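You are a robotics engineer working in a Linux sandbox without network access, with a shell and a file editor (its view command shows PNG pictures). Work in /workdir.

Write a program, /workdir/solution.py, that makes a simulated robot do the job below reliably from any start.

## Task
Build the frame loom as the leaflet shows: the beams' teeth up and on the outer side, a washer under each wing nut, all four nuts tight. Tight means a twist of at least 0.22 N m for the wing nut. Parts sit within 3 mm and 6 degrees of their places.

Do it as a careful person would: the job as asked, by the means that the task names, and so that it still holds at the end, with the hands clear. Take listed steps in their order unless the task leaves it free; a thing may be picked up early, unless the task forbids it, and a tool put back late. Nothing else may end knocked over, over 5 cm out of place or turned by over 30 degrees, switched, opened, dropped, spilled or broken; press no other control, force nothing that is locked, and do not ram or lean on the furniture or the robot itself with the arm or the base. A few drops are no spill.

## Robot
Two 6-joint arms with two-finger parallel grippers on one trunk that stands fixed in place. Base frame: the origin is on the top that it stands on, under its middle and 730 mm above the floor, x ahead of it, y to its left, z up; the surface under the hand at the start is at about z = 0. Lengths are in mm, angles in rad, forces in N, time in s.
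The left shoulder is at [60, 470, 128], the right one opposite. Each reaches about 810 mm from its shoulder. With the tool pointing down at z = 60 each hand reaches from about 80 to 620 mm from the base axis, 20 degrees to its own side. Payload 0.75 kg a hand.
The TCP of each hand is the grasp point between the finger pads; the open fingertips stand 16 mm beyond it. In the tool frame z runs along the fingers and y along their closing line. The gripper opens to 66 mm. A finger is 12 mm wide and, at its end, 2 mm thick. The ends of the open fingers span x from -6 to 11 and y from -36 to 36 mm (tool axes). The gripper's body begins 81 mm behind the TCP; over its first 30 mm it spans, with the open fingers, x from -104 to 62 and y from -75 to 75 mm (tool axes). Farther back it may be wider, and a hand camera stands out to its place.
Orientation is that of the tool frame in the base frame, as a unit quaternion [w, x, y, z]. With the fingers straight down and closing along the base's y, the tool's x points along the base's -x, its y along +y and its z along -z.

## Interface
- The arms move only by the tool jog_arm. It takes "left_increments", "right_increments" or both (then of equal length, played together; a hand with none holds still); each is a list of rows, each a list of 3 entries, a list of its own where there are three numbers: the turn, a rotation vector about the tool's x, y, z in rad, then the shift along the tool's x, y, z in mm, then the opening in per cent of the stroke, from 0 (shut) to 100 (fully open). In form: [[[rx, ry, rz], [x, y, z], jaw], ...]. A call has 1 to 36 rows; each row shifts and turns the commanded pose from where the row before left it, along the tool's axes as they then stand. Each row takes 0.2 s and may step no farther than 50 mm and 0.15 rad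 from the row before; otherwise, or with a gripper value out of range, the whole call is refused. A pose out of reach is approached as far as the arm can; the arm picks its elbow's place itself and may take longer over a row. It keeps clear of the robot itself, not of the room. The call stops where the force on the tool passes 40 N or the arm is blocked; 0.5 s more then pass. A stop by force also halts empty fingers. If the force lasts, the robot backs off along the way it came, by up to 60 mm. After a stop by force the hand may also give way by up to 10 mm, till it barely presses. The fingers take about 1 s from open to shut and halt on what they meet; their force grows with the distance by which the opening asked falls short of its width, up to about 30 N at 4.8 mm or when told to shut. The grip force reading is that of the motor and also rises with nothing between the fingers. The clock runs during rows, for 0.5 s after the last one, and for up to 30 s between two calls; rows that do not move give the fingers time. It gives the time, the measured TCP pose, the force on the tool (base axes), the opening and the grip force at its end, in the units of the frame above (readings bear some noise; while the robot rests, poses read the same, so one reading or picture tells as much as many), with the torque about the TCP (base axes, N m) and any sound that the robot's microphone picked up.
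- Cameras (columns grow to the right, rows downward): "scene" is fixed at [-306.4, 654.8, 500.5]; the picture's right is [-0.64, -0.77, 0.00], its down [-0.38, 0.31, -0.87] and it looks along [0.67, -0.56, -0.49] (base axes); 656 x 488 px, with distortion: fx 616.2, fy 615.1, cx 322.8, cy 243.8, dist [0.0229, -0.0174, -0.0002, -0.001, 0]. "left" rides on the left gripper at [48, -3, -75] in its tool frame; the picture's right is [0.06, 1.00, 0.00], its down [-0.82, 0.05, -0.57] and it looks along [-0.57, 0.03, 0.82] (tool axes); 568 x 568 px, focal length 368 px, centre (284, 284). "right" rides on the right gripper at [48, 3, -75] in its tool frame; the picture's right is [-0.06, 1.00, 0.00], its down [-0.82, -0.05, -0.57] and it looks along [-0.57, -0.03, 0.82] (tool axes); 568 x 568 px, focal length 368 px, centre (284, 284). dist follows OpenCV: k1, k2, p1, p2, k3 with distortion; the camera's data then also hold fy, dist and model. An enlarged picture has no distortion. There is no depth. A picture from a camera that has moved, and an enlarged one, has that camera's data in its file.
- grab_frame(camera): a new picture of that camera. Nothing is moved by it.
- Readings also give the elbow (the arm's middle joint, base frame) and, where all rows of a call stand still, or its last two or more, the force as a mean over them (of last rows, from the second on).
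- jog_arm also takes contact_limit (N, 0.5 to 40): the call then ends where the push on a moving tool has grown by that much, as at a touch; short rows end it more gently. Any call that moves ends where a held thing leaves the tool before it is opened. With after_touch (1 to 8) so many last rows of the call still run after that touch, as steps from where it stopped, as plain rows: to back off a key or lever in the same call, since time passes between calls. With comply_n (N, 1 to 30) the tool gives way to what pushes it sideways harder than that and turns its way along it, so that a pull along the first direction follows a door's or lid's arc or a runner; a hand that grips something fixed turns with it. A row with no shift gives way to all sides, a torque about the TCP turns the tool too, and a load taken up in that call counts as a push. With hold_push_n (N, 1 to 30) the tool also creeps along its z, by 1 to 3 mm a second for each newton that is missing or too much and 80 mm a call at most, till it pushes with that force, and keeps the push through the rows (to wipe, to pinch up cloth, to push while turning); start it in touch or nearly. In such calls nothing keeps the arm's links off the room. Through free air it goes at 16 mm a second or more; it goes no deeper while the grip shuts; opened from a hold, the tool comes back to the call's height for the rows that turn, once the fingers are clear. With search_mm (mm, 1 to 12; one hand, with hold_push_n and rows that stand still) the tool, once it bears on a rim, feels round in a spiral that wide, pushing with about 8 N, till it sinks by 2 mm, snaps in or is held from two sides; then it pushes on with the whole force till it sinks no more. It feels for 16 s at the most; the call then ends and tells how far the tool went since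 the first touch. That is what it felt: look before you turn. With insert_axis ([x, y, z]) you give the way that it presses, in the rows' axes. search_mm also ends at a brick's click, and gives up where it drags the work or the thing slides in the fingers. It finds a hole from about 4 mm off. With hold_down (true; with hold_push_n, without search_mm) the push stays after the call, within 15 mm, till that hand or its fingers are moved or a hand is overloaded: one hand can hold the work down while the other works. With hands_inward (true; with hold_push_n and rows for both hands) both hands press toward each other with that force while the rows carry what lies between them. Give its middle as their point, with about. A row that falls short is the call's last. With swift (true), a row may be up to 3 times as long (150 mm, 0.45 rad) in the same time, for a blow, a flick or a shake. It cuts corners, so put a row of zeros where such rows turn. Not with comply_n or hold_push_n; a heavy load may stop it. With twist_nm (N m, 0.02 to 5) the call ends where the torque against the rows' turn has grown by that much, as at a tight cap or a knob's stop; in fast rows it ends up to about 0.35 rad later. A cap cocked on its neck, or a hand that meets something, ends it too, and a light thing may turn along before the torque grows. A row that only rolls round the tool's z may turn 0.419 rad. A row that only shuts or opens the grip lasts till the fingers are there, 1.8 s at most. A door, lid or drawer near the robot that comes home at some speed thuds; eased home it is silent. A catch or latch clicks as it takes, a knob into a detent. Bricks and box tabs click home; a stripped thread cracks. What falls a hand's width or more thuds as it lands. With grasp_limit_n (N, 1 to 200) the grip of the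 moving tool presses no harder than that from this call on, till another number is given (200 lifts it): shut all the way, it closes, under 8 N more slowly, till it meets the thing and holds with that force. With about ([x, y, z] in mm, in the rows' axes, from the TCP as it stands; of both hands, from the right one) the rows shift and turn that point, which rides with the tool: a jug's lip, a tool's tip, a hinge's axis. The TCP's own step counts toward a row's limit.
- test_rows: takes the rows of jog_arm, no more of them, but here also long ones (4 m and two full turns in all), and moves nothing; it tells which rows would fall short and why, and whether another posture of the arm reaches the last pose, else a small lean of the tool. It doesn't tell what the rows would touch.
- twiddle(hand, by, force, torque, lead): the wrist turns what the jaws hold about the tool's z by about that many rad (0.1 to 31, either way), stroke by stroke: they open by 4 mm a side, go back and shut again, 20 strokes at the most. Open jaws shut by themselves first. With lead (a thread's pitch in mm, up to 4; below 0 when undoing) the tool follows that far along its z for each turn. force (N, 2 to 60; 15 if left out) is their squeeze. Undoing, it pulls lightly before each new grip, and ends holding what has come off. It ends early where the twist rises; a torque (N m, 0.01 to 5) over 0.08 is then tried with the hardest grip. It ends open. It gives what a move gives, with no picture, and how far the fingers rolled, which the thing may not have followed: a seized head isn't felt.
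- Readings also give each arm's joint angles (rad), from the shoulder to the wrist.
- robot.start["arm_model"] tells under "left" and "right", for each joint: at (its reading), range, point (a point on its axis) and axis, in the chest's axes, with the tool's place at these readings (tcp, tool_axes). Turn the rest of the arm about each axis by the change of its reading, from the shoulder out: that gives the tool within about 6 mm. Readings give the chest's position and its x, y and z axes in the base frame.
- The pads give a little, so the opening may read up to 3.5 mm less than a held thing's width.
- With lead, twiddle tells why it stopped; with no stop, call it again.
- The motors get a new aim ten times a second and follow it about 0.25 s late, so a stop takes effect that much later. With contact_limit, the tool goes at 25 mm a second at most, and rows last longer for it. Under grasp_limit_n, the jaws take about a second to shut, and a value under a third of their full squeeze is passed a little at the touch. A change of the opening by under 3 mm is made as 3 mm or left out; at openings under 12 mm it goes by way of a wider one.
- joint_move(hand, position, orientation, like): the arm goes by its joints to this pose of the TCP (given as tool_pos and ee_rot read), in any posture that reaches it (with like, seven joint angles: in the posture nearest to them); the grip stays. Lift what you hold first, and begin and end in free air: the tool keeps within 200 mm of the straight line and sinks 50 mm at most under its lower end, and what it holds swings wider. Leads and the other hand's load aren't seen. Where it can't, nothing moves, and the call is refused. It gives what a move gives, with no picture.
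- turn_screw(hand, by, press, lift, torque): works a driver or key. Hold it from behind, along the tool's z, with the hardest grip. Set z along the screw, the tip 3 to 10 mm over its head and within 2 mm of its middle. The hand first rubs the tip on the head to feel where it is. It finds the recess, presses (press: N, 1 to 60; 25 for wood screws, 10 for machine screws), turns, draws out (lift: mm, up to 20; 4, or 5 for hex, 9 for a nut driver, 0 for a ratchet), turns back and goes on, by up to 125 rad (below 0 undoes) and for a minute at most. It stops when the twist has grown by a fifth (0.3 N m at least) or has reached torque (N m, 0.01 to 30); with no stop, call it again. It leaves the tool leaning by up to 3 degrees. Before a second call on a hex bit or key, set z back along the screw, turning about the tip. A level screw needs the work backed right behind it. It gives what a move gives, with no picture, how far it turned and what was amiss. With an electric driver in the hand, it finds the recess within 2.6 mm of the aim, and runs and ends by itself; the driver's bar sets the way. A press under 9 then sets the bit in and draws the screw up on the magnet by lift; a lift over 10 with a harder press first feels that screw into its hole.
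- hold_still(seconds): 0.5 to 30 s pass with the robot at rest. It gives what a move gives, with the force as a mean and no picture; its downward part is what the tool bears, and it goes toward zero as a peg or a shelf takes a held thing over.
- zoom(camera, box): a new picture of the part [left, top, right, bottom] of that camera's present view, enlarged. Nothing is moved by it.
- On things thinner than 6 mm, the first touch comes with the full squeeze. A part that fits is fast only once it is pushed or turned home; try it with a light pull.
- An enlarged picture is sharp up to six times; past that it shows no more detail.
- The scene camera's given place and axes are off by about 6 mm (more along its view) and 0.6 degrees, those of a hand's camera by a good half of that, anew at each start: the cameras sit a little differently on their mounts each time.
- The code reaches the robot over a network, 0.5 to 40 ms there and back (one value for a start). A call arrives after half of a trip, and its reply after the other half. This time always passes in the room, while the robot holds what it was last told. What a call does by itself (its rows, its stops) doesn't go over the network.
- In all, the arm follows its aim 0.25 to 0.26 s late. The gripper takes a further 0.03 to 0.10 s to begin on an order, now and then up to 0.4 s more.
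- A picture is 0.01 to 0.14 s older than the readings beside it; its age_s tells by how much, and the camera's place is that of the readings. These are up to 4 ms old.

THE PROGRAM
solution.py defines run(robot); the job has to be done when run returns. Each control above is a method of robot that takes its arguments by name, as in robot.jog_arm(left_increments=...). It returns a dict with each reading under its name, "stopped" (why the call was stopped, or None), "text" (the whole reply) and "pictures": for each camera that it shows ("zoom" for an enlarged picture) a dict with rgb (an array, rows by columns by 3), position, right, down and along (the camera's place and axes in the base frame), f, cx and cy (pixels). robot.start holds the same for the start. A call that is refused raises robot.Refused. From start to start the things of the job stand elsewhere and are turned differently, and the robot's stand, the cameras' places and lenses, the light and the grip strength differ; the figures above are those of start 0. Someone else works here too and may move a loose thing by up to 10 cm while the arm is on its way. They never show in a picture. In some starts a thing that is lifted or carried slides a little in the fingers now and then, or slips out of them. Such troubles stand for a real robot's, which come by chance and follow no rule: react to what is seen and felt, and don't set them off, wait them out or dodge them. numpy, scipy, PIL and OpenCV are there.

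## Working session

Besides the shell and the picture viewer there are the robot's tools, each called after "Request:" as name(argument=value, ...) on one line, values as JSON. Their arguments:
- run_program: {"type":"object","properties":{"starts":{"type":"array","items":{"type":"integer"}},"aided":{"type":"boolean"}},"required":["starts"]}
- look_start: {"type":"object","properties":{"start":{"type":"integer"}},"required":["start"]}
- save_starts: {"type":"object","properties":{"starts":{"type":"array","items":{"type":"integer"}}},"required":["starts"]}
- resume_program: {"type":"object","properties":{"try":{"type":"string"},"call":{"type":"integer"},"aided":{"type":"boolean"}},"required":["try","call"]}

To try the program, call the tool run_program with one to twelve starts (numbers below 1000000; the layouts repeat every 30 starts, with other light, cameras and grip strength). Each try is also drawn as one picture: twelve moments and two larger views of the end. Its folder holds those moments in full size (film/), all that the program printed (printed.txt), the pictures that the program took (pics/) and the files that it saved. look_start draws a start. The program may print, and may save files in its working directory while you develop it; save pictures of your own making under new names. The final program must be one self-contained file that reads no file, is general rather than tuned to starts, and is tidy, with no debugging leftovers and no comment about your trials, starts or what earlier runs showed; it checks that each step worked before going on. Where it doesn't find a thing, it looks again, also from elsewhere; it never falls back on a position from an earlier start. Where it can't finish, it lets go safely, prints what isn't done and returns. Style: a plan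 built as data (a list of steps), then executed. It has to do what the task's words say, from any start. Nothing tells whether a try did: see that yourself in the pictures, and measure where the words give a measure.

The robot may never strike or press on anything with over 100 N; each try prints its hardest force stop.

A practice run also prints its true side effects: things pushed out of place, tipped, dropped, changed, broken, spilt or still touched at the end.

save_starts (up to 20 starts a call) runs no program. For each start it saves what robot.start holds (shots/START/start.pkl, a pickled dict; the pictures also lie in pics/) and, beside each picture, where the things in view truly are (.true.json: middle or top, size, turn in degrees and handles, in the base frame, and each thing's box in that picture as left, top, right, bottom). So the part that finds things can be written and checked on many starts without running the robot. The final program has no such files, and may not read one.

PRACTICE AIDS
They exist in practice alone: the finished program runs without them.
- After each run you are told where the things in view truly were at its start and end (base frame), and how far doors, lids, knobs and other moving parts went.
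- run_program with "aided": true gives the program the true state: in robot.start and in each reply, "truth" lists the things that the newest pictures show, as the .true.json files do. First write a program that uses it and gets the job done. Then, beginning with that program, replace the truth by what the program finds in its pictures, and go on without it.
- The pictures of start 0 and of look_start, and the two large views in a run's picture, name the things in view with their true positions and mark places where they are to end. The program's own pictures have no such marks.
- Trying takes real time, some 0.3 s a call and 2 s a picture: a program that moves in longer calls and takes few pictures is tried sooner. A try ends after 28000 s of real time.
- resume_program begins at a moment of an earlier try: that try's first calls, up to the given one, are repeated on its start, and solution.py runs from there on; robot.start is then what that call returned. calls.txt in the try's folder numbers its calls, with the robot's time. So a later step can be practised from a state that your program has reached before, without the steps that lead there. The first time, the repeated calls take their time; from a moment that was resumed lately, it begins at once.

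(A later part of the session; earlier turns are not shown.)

View /workdir/runs/057_start235/film.png

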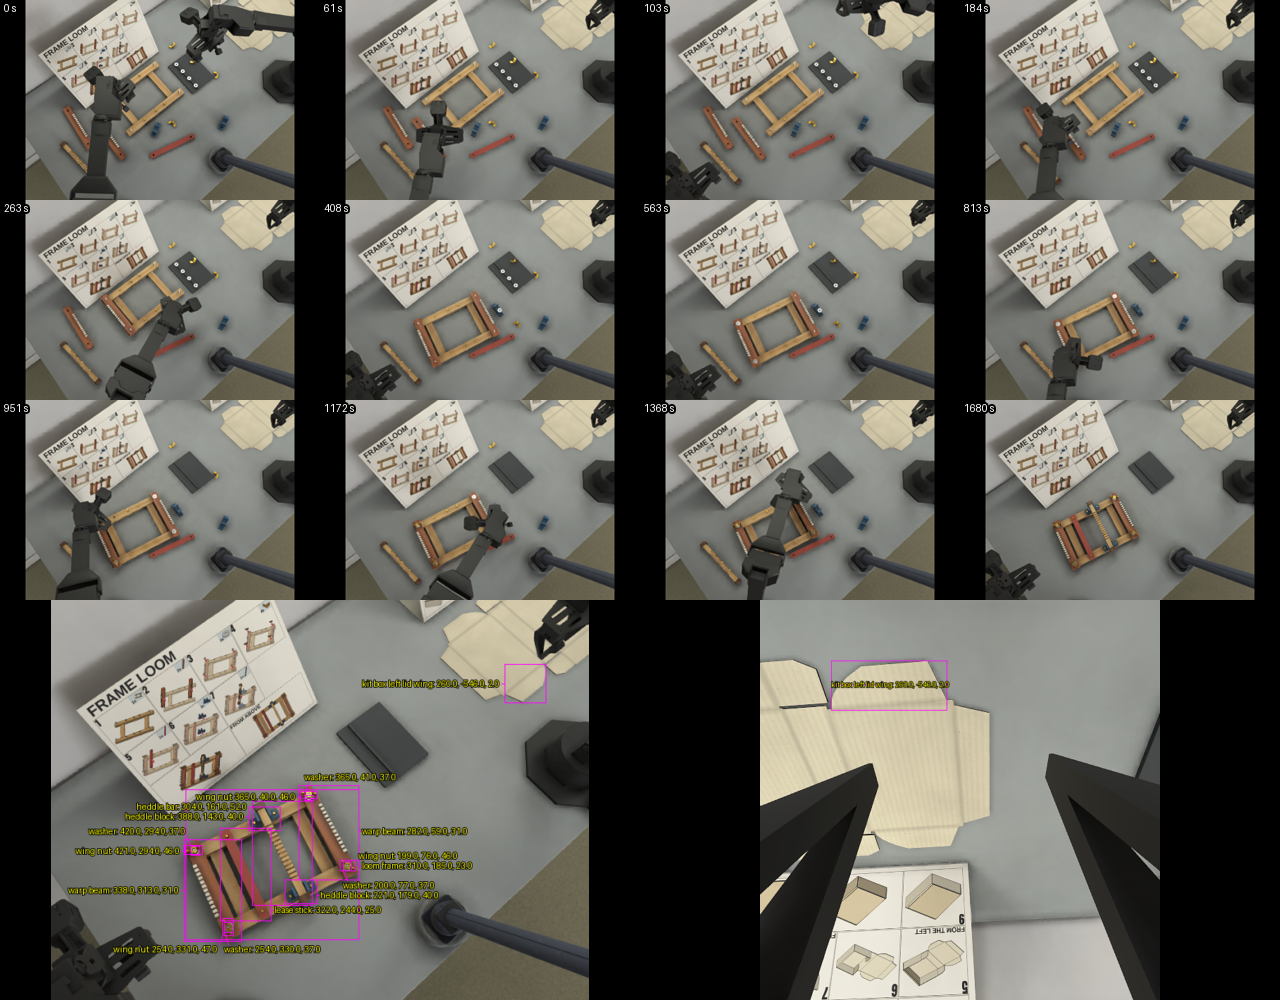

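```bash
cd /workdir && for d in runs/057_*; do echo "== $d"; cat $d/printed.txt; done
```

```text
== runs/057_start176
first warp beam: the warp beam is not where it was
wing nut 1: the wing nut does not lie as it seemed to
The loom is built.
== runs/057_start230
The loom is built.
== runs/057_start231
wing nut 4: the wing nut is not where it was
wing nut 4: the fingers missed the wing nut
wing nut 4: the wing nut does not lie as it seemed to
wing nut 4: the fingers missed the wing nut on its bolt
The loom is built.
== runs/057_start232
wing nut 1: the fingers missed the wing nut
wing nut 1: the wing nut is not where it was
wing nut 3: the wing nut does not lie as it seemed to
wing nut 4: the fingers missed the wing nut on its bolt
The loom is built.
== runs/057_start233
second warp beam: the warp beam is not where it was
The loom is built.
== runs/057_start234
wing nut 1: the wing nut is not where it was
wing nut 3: there is no free way to a place
wing nut 4: the fingers missed the wing nut
wing nut 4: the wing nut is not where it was
The loom is built.
== runs/057_start235
wing nut 1: the wing nut does not lie as it seemed to
wing nut 4: stopped in row 2 (right hand): the held thing left the tool; the commanded pose is now the measured one
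heddle block 2: stopped in row 9 (right hand): the held thing left the tool; the commanded pose is now the measured one
The loom is built.
== runs/057_start236
wing nut 4: the wing nut does not lie as it seemed to
The loom is built.
== runs/057_start237
wing nut 4: the wing nut does not lie as it seemed to
wing nut 4: the wing nut does not lie as it seemed to
The loom is built.
== runs/057_start238
The loom is built.
== runs/057_start239
wing nut 1: there is no room to take the wing nut
wing nut 3: the wing nut is not where it was
wing nut 3: the fingers missed the wing nut
The loom is built.
```

View /workdir/tmp/end057_0.png

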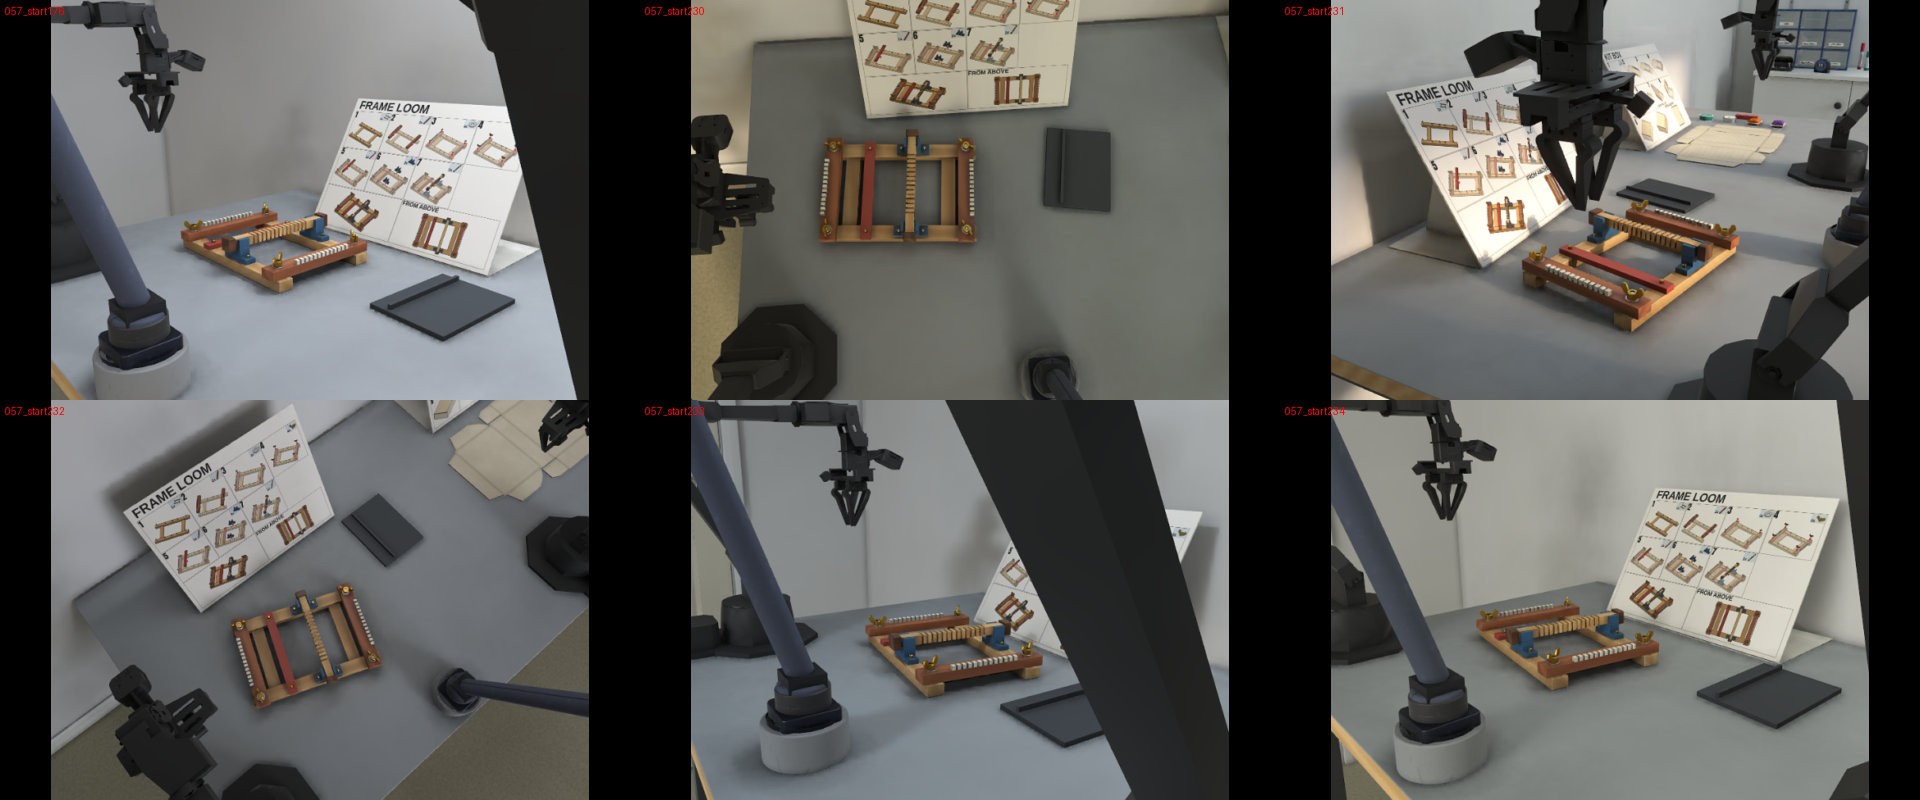

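View /workdir/tmp/end057_1.png

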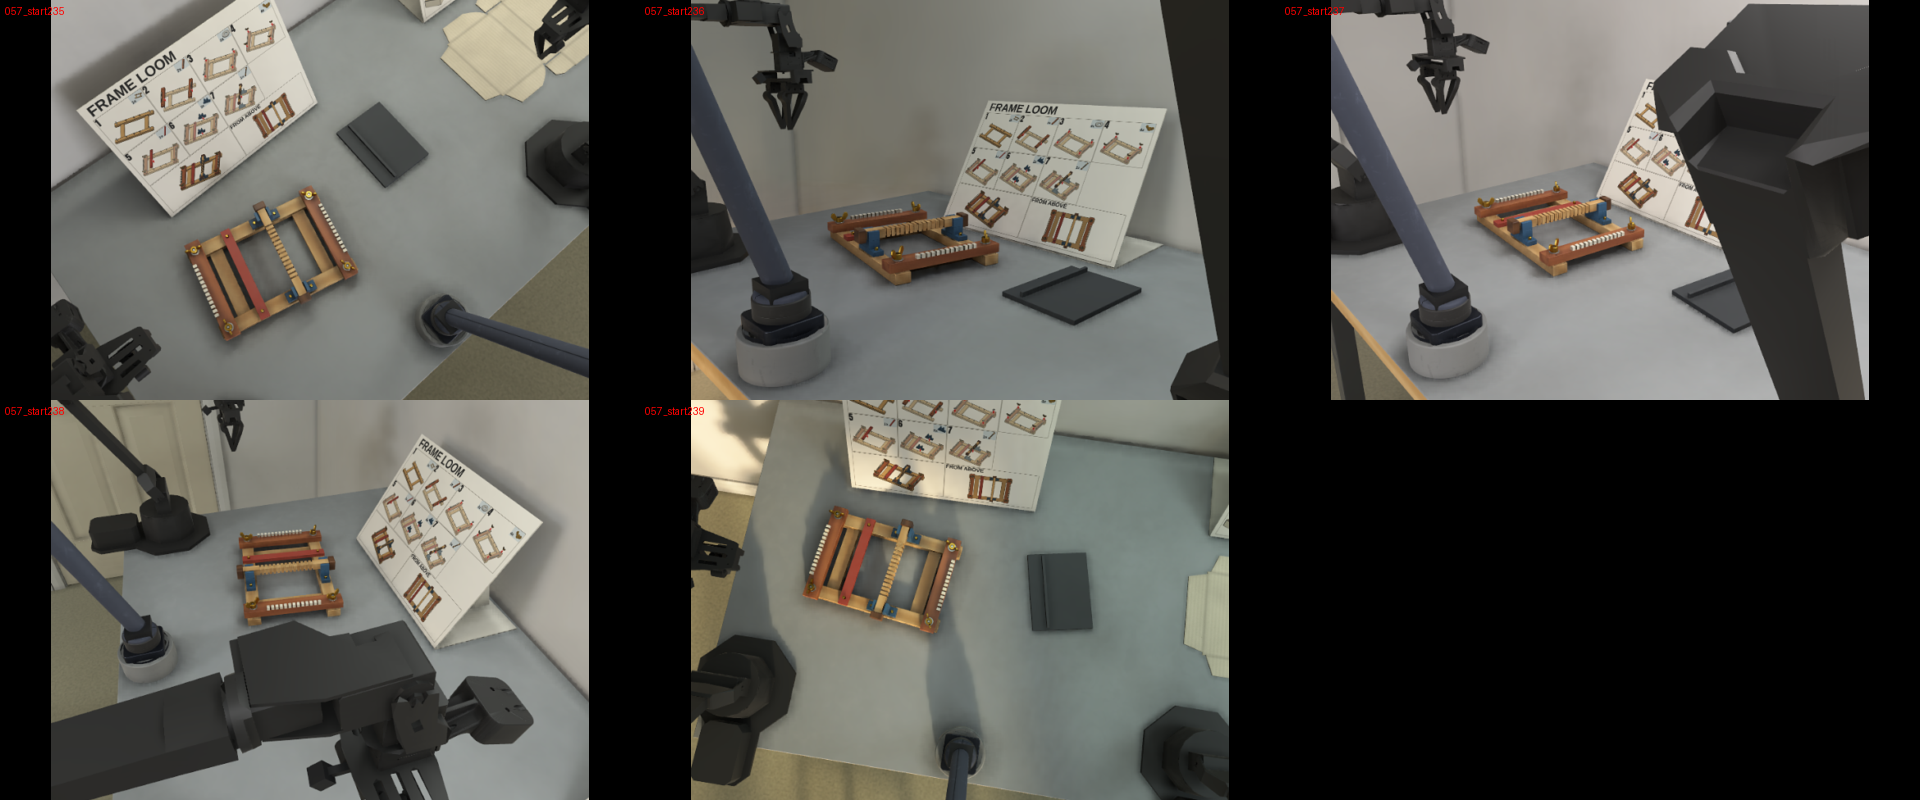

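View /workdir/runs/057_start235/film/05_408s.png

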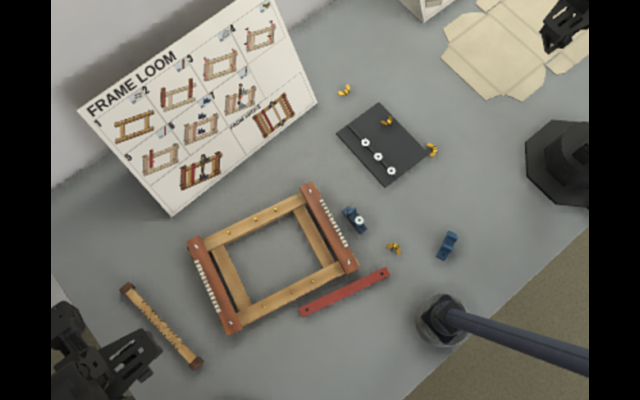

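```bash
cd /workdir && grep -n -i -E "perch|relay|hand.?over|ledge|pass(es)? " solution.py | head -20; grep -c -i thud runs/057_*/calls.txt; sed -n '/^PLAN/,/^]/p' solution.py | head -50
```

```text
1335:            if sum(apply(inv(board.T), washer.middle)[0] for washer in self.all(WASHER) if self.perch(washer) is board) > 0:
1338:    def perch(self, thing):
1590:RELAY = np.array([270.0, 0, 0])
1596:    def __init__(self, arm, thing, grip, sense, pitch, perched=False):
1597:        self.arm, self.thing, self.grip, self.sense, self.pitch, self.perched = arm, thing, grip, sense, pitch, perched
1611:        return 2.6 * (self.thing.kind is WASHER and not self.perched)
1622:            return shift(z=(sunk - self.press) * (not self.perched)) @ T
1635:        up, base = thing.T[2, :3], self.perch(thing)
1683:        aside, up = (1.4, 1.5) if hold.perched else (2.5, np.inf)
1871:    """Mounts the parts on the frame. The left hand mounts; the right hand passes it what lies on its side."""
1935:            way, near = self.move if thing.upright else self.stand_up, RELAY if thing.shape.size < 50 else thing.middle
1939:            near = RELAY - 100 * EY if thing.shape.size < 50 else thing.middle
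1940:            if not thing.upright and (self.roll_over(thing, RELAY) if thing.kind.brink(thing.T) is not None
1943:        things = [thing for thing in things if thing.kind is not BLOCK and not self.perch(thing)]
1965:        blocks = [block for block in self.loose(BLOCK) if block not in map(self.perch, washers)]
1991:                self.set_aside(hold.arm, block.middle + 70 * unit(RELAY - block.middle))
1994:            if self.move(block, RELAY, lambda there: any(self.tiltings(there, [block, thing]))):
2075:                if not self.move(thing, thing.middle if thing.shape.size > 50 else RELAY, lambda _: True):
runs/057_start176/calls.txt:0
runs/057_start230/calls.txt:0
runs/057_start231/calls.txt:0
runs/057_start232/calls.txt:0
runs/057_start233/calls.txt:0
runs/057_start234/calls.txt:0
runs/057_start235/calls.txt:0
runs/057_start236/calls.txt:0
runs/057_start237/calls.txt:0
runs/057_start238/calls.txt:0
runs/057_start239/calls.txt:0
```

```bash
cd /workdir && sed -n 1958,1982p solution.py; grep -n -i -E "^TIGHT|TORQUE|twist_nm|torque=" solution.py | head
```

```text
                    if (strain(self.right, T, shift(z=HOVER) @ T) < 1.2 and ready(Thing(WASHER, place), stand_in)
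                            and self.admits(T, 30, 18, [hold.thing, stand_in])):
                        return hold, place
                return None
            finally:
                self.things.pop()

        blocks = [block for block in self.loose(BLOCK) if block not in map(self.perch, washers)]
        for block in blocks:
            found = block.upright and way(block)
            if found:
                self.pick(found[0])
                self.put(self.right, found[1], block)
                return True
        return bool(holds) and self.prepare(blocks, way)

    def tiltings(self, block, skip):
        """Holds by which a heddle block can be tilted where it stands, each with the poses that the hand goes through."""
        for hold in self.holds(self.arms, block, TURNING, (-29, 29)):
            raised = shift(z=10) @ hold.T
            tilted = raised @ PAD @ pose(rot_y(-2.2 * hold.pitch)) @ inv(PAD)
            if strain(hold.arm, tilted) < 2 and self.fits_in(hold, skip) and self.admits(tilted, 32, 32, [block, *skip]):
                yield hold, (raised, tilted, shift(z=HOVER) @ raised)

    def tip_off(self, thing):
814:        self.twist = -self.read[:3, 2] @ reply[self.side + '_torque']
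1859:TIGHT = 0.31
2186:                arm.roll(min(np.pi, LIMITS[1, 5] - start), 0.2, twist_nm=0.15)
```

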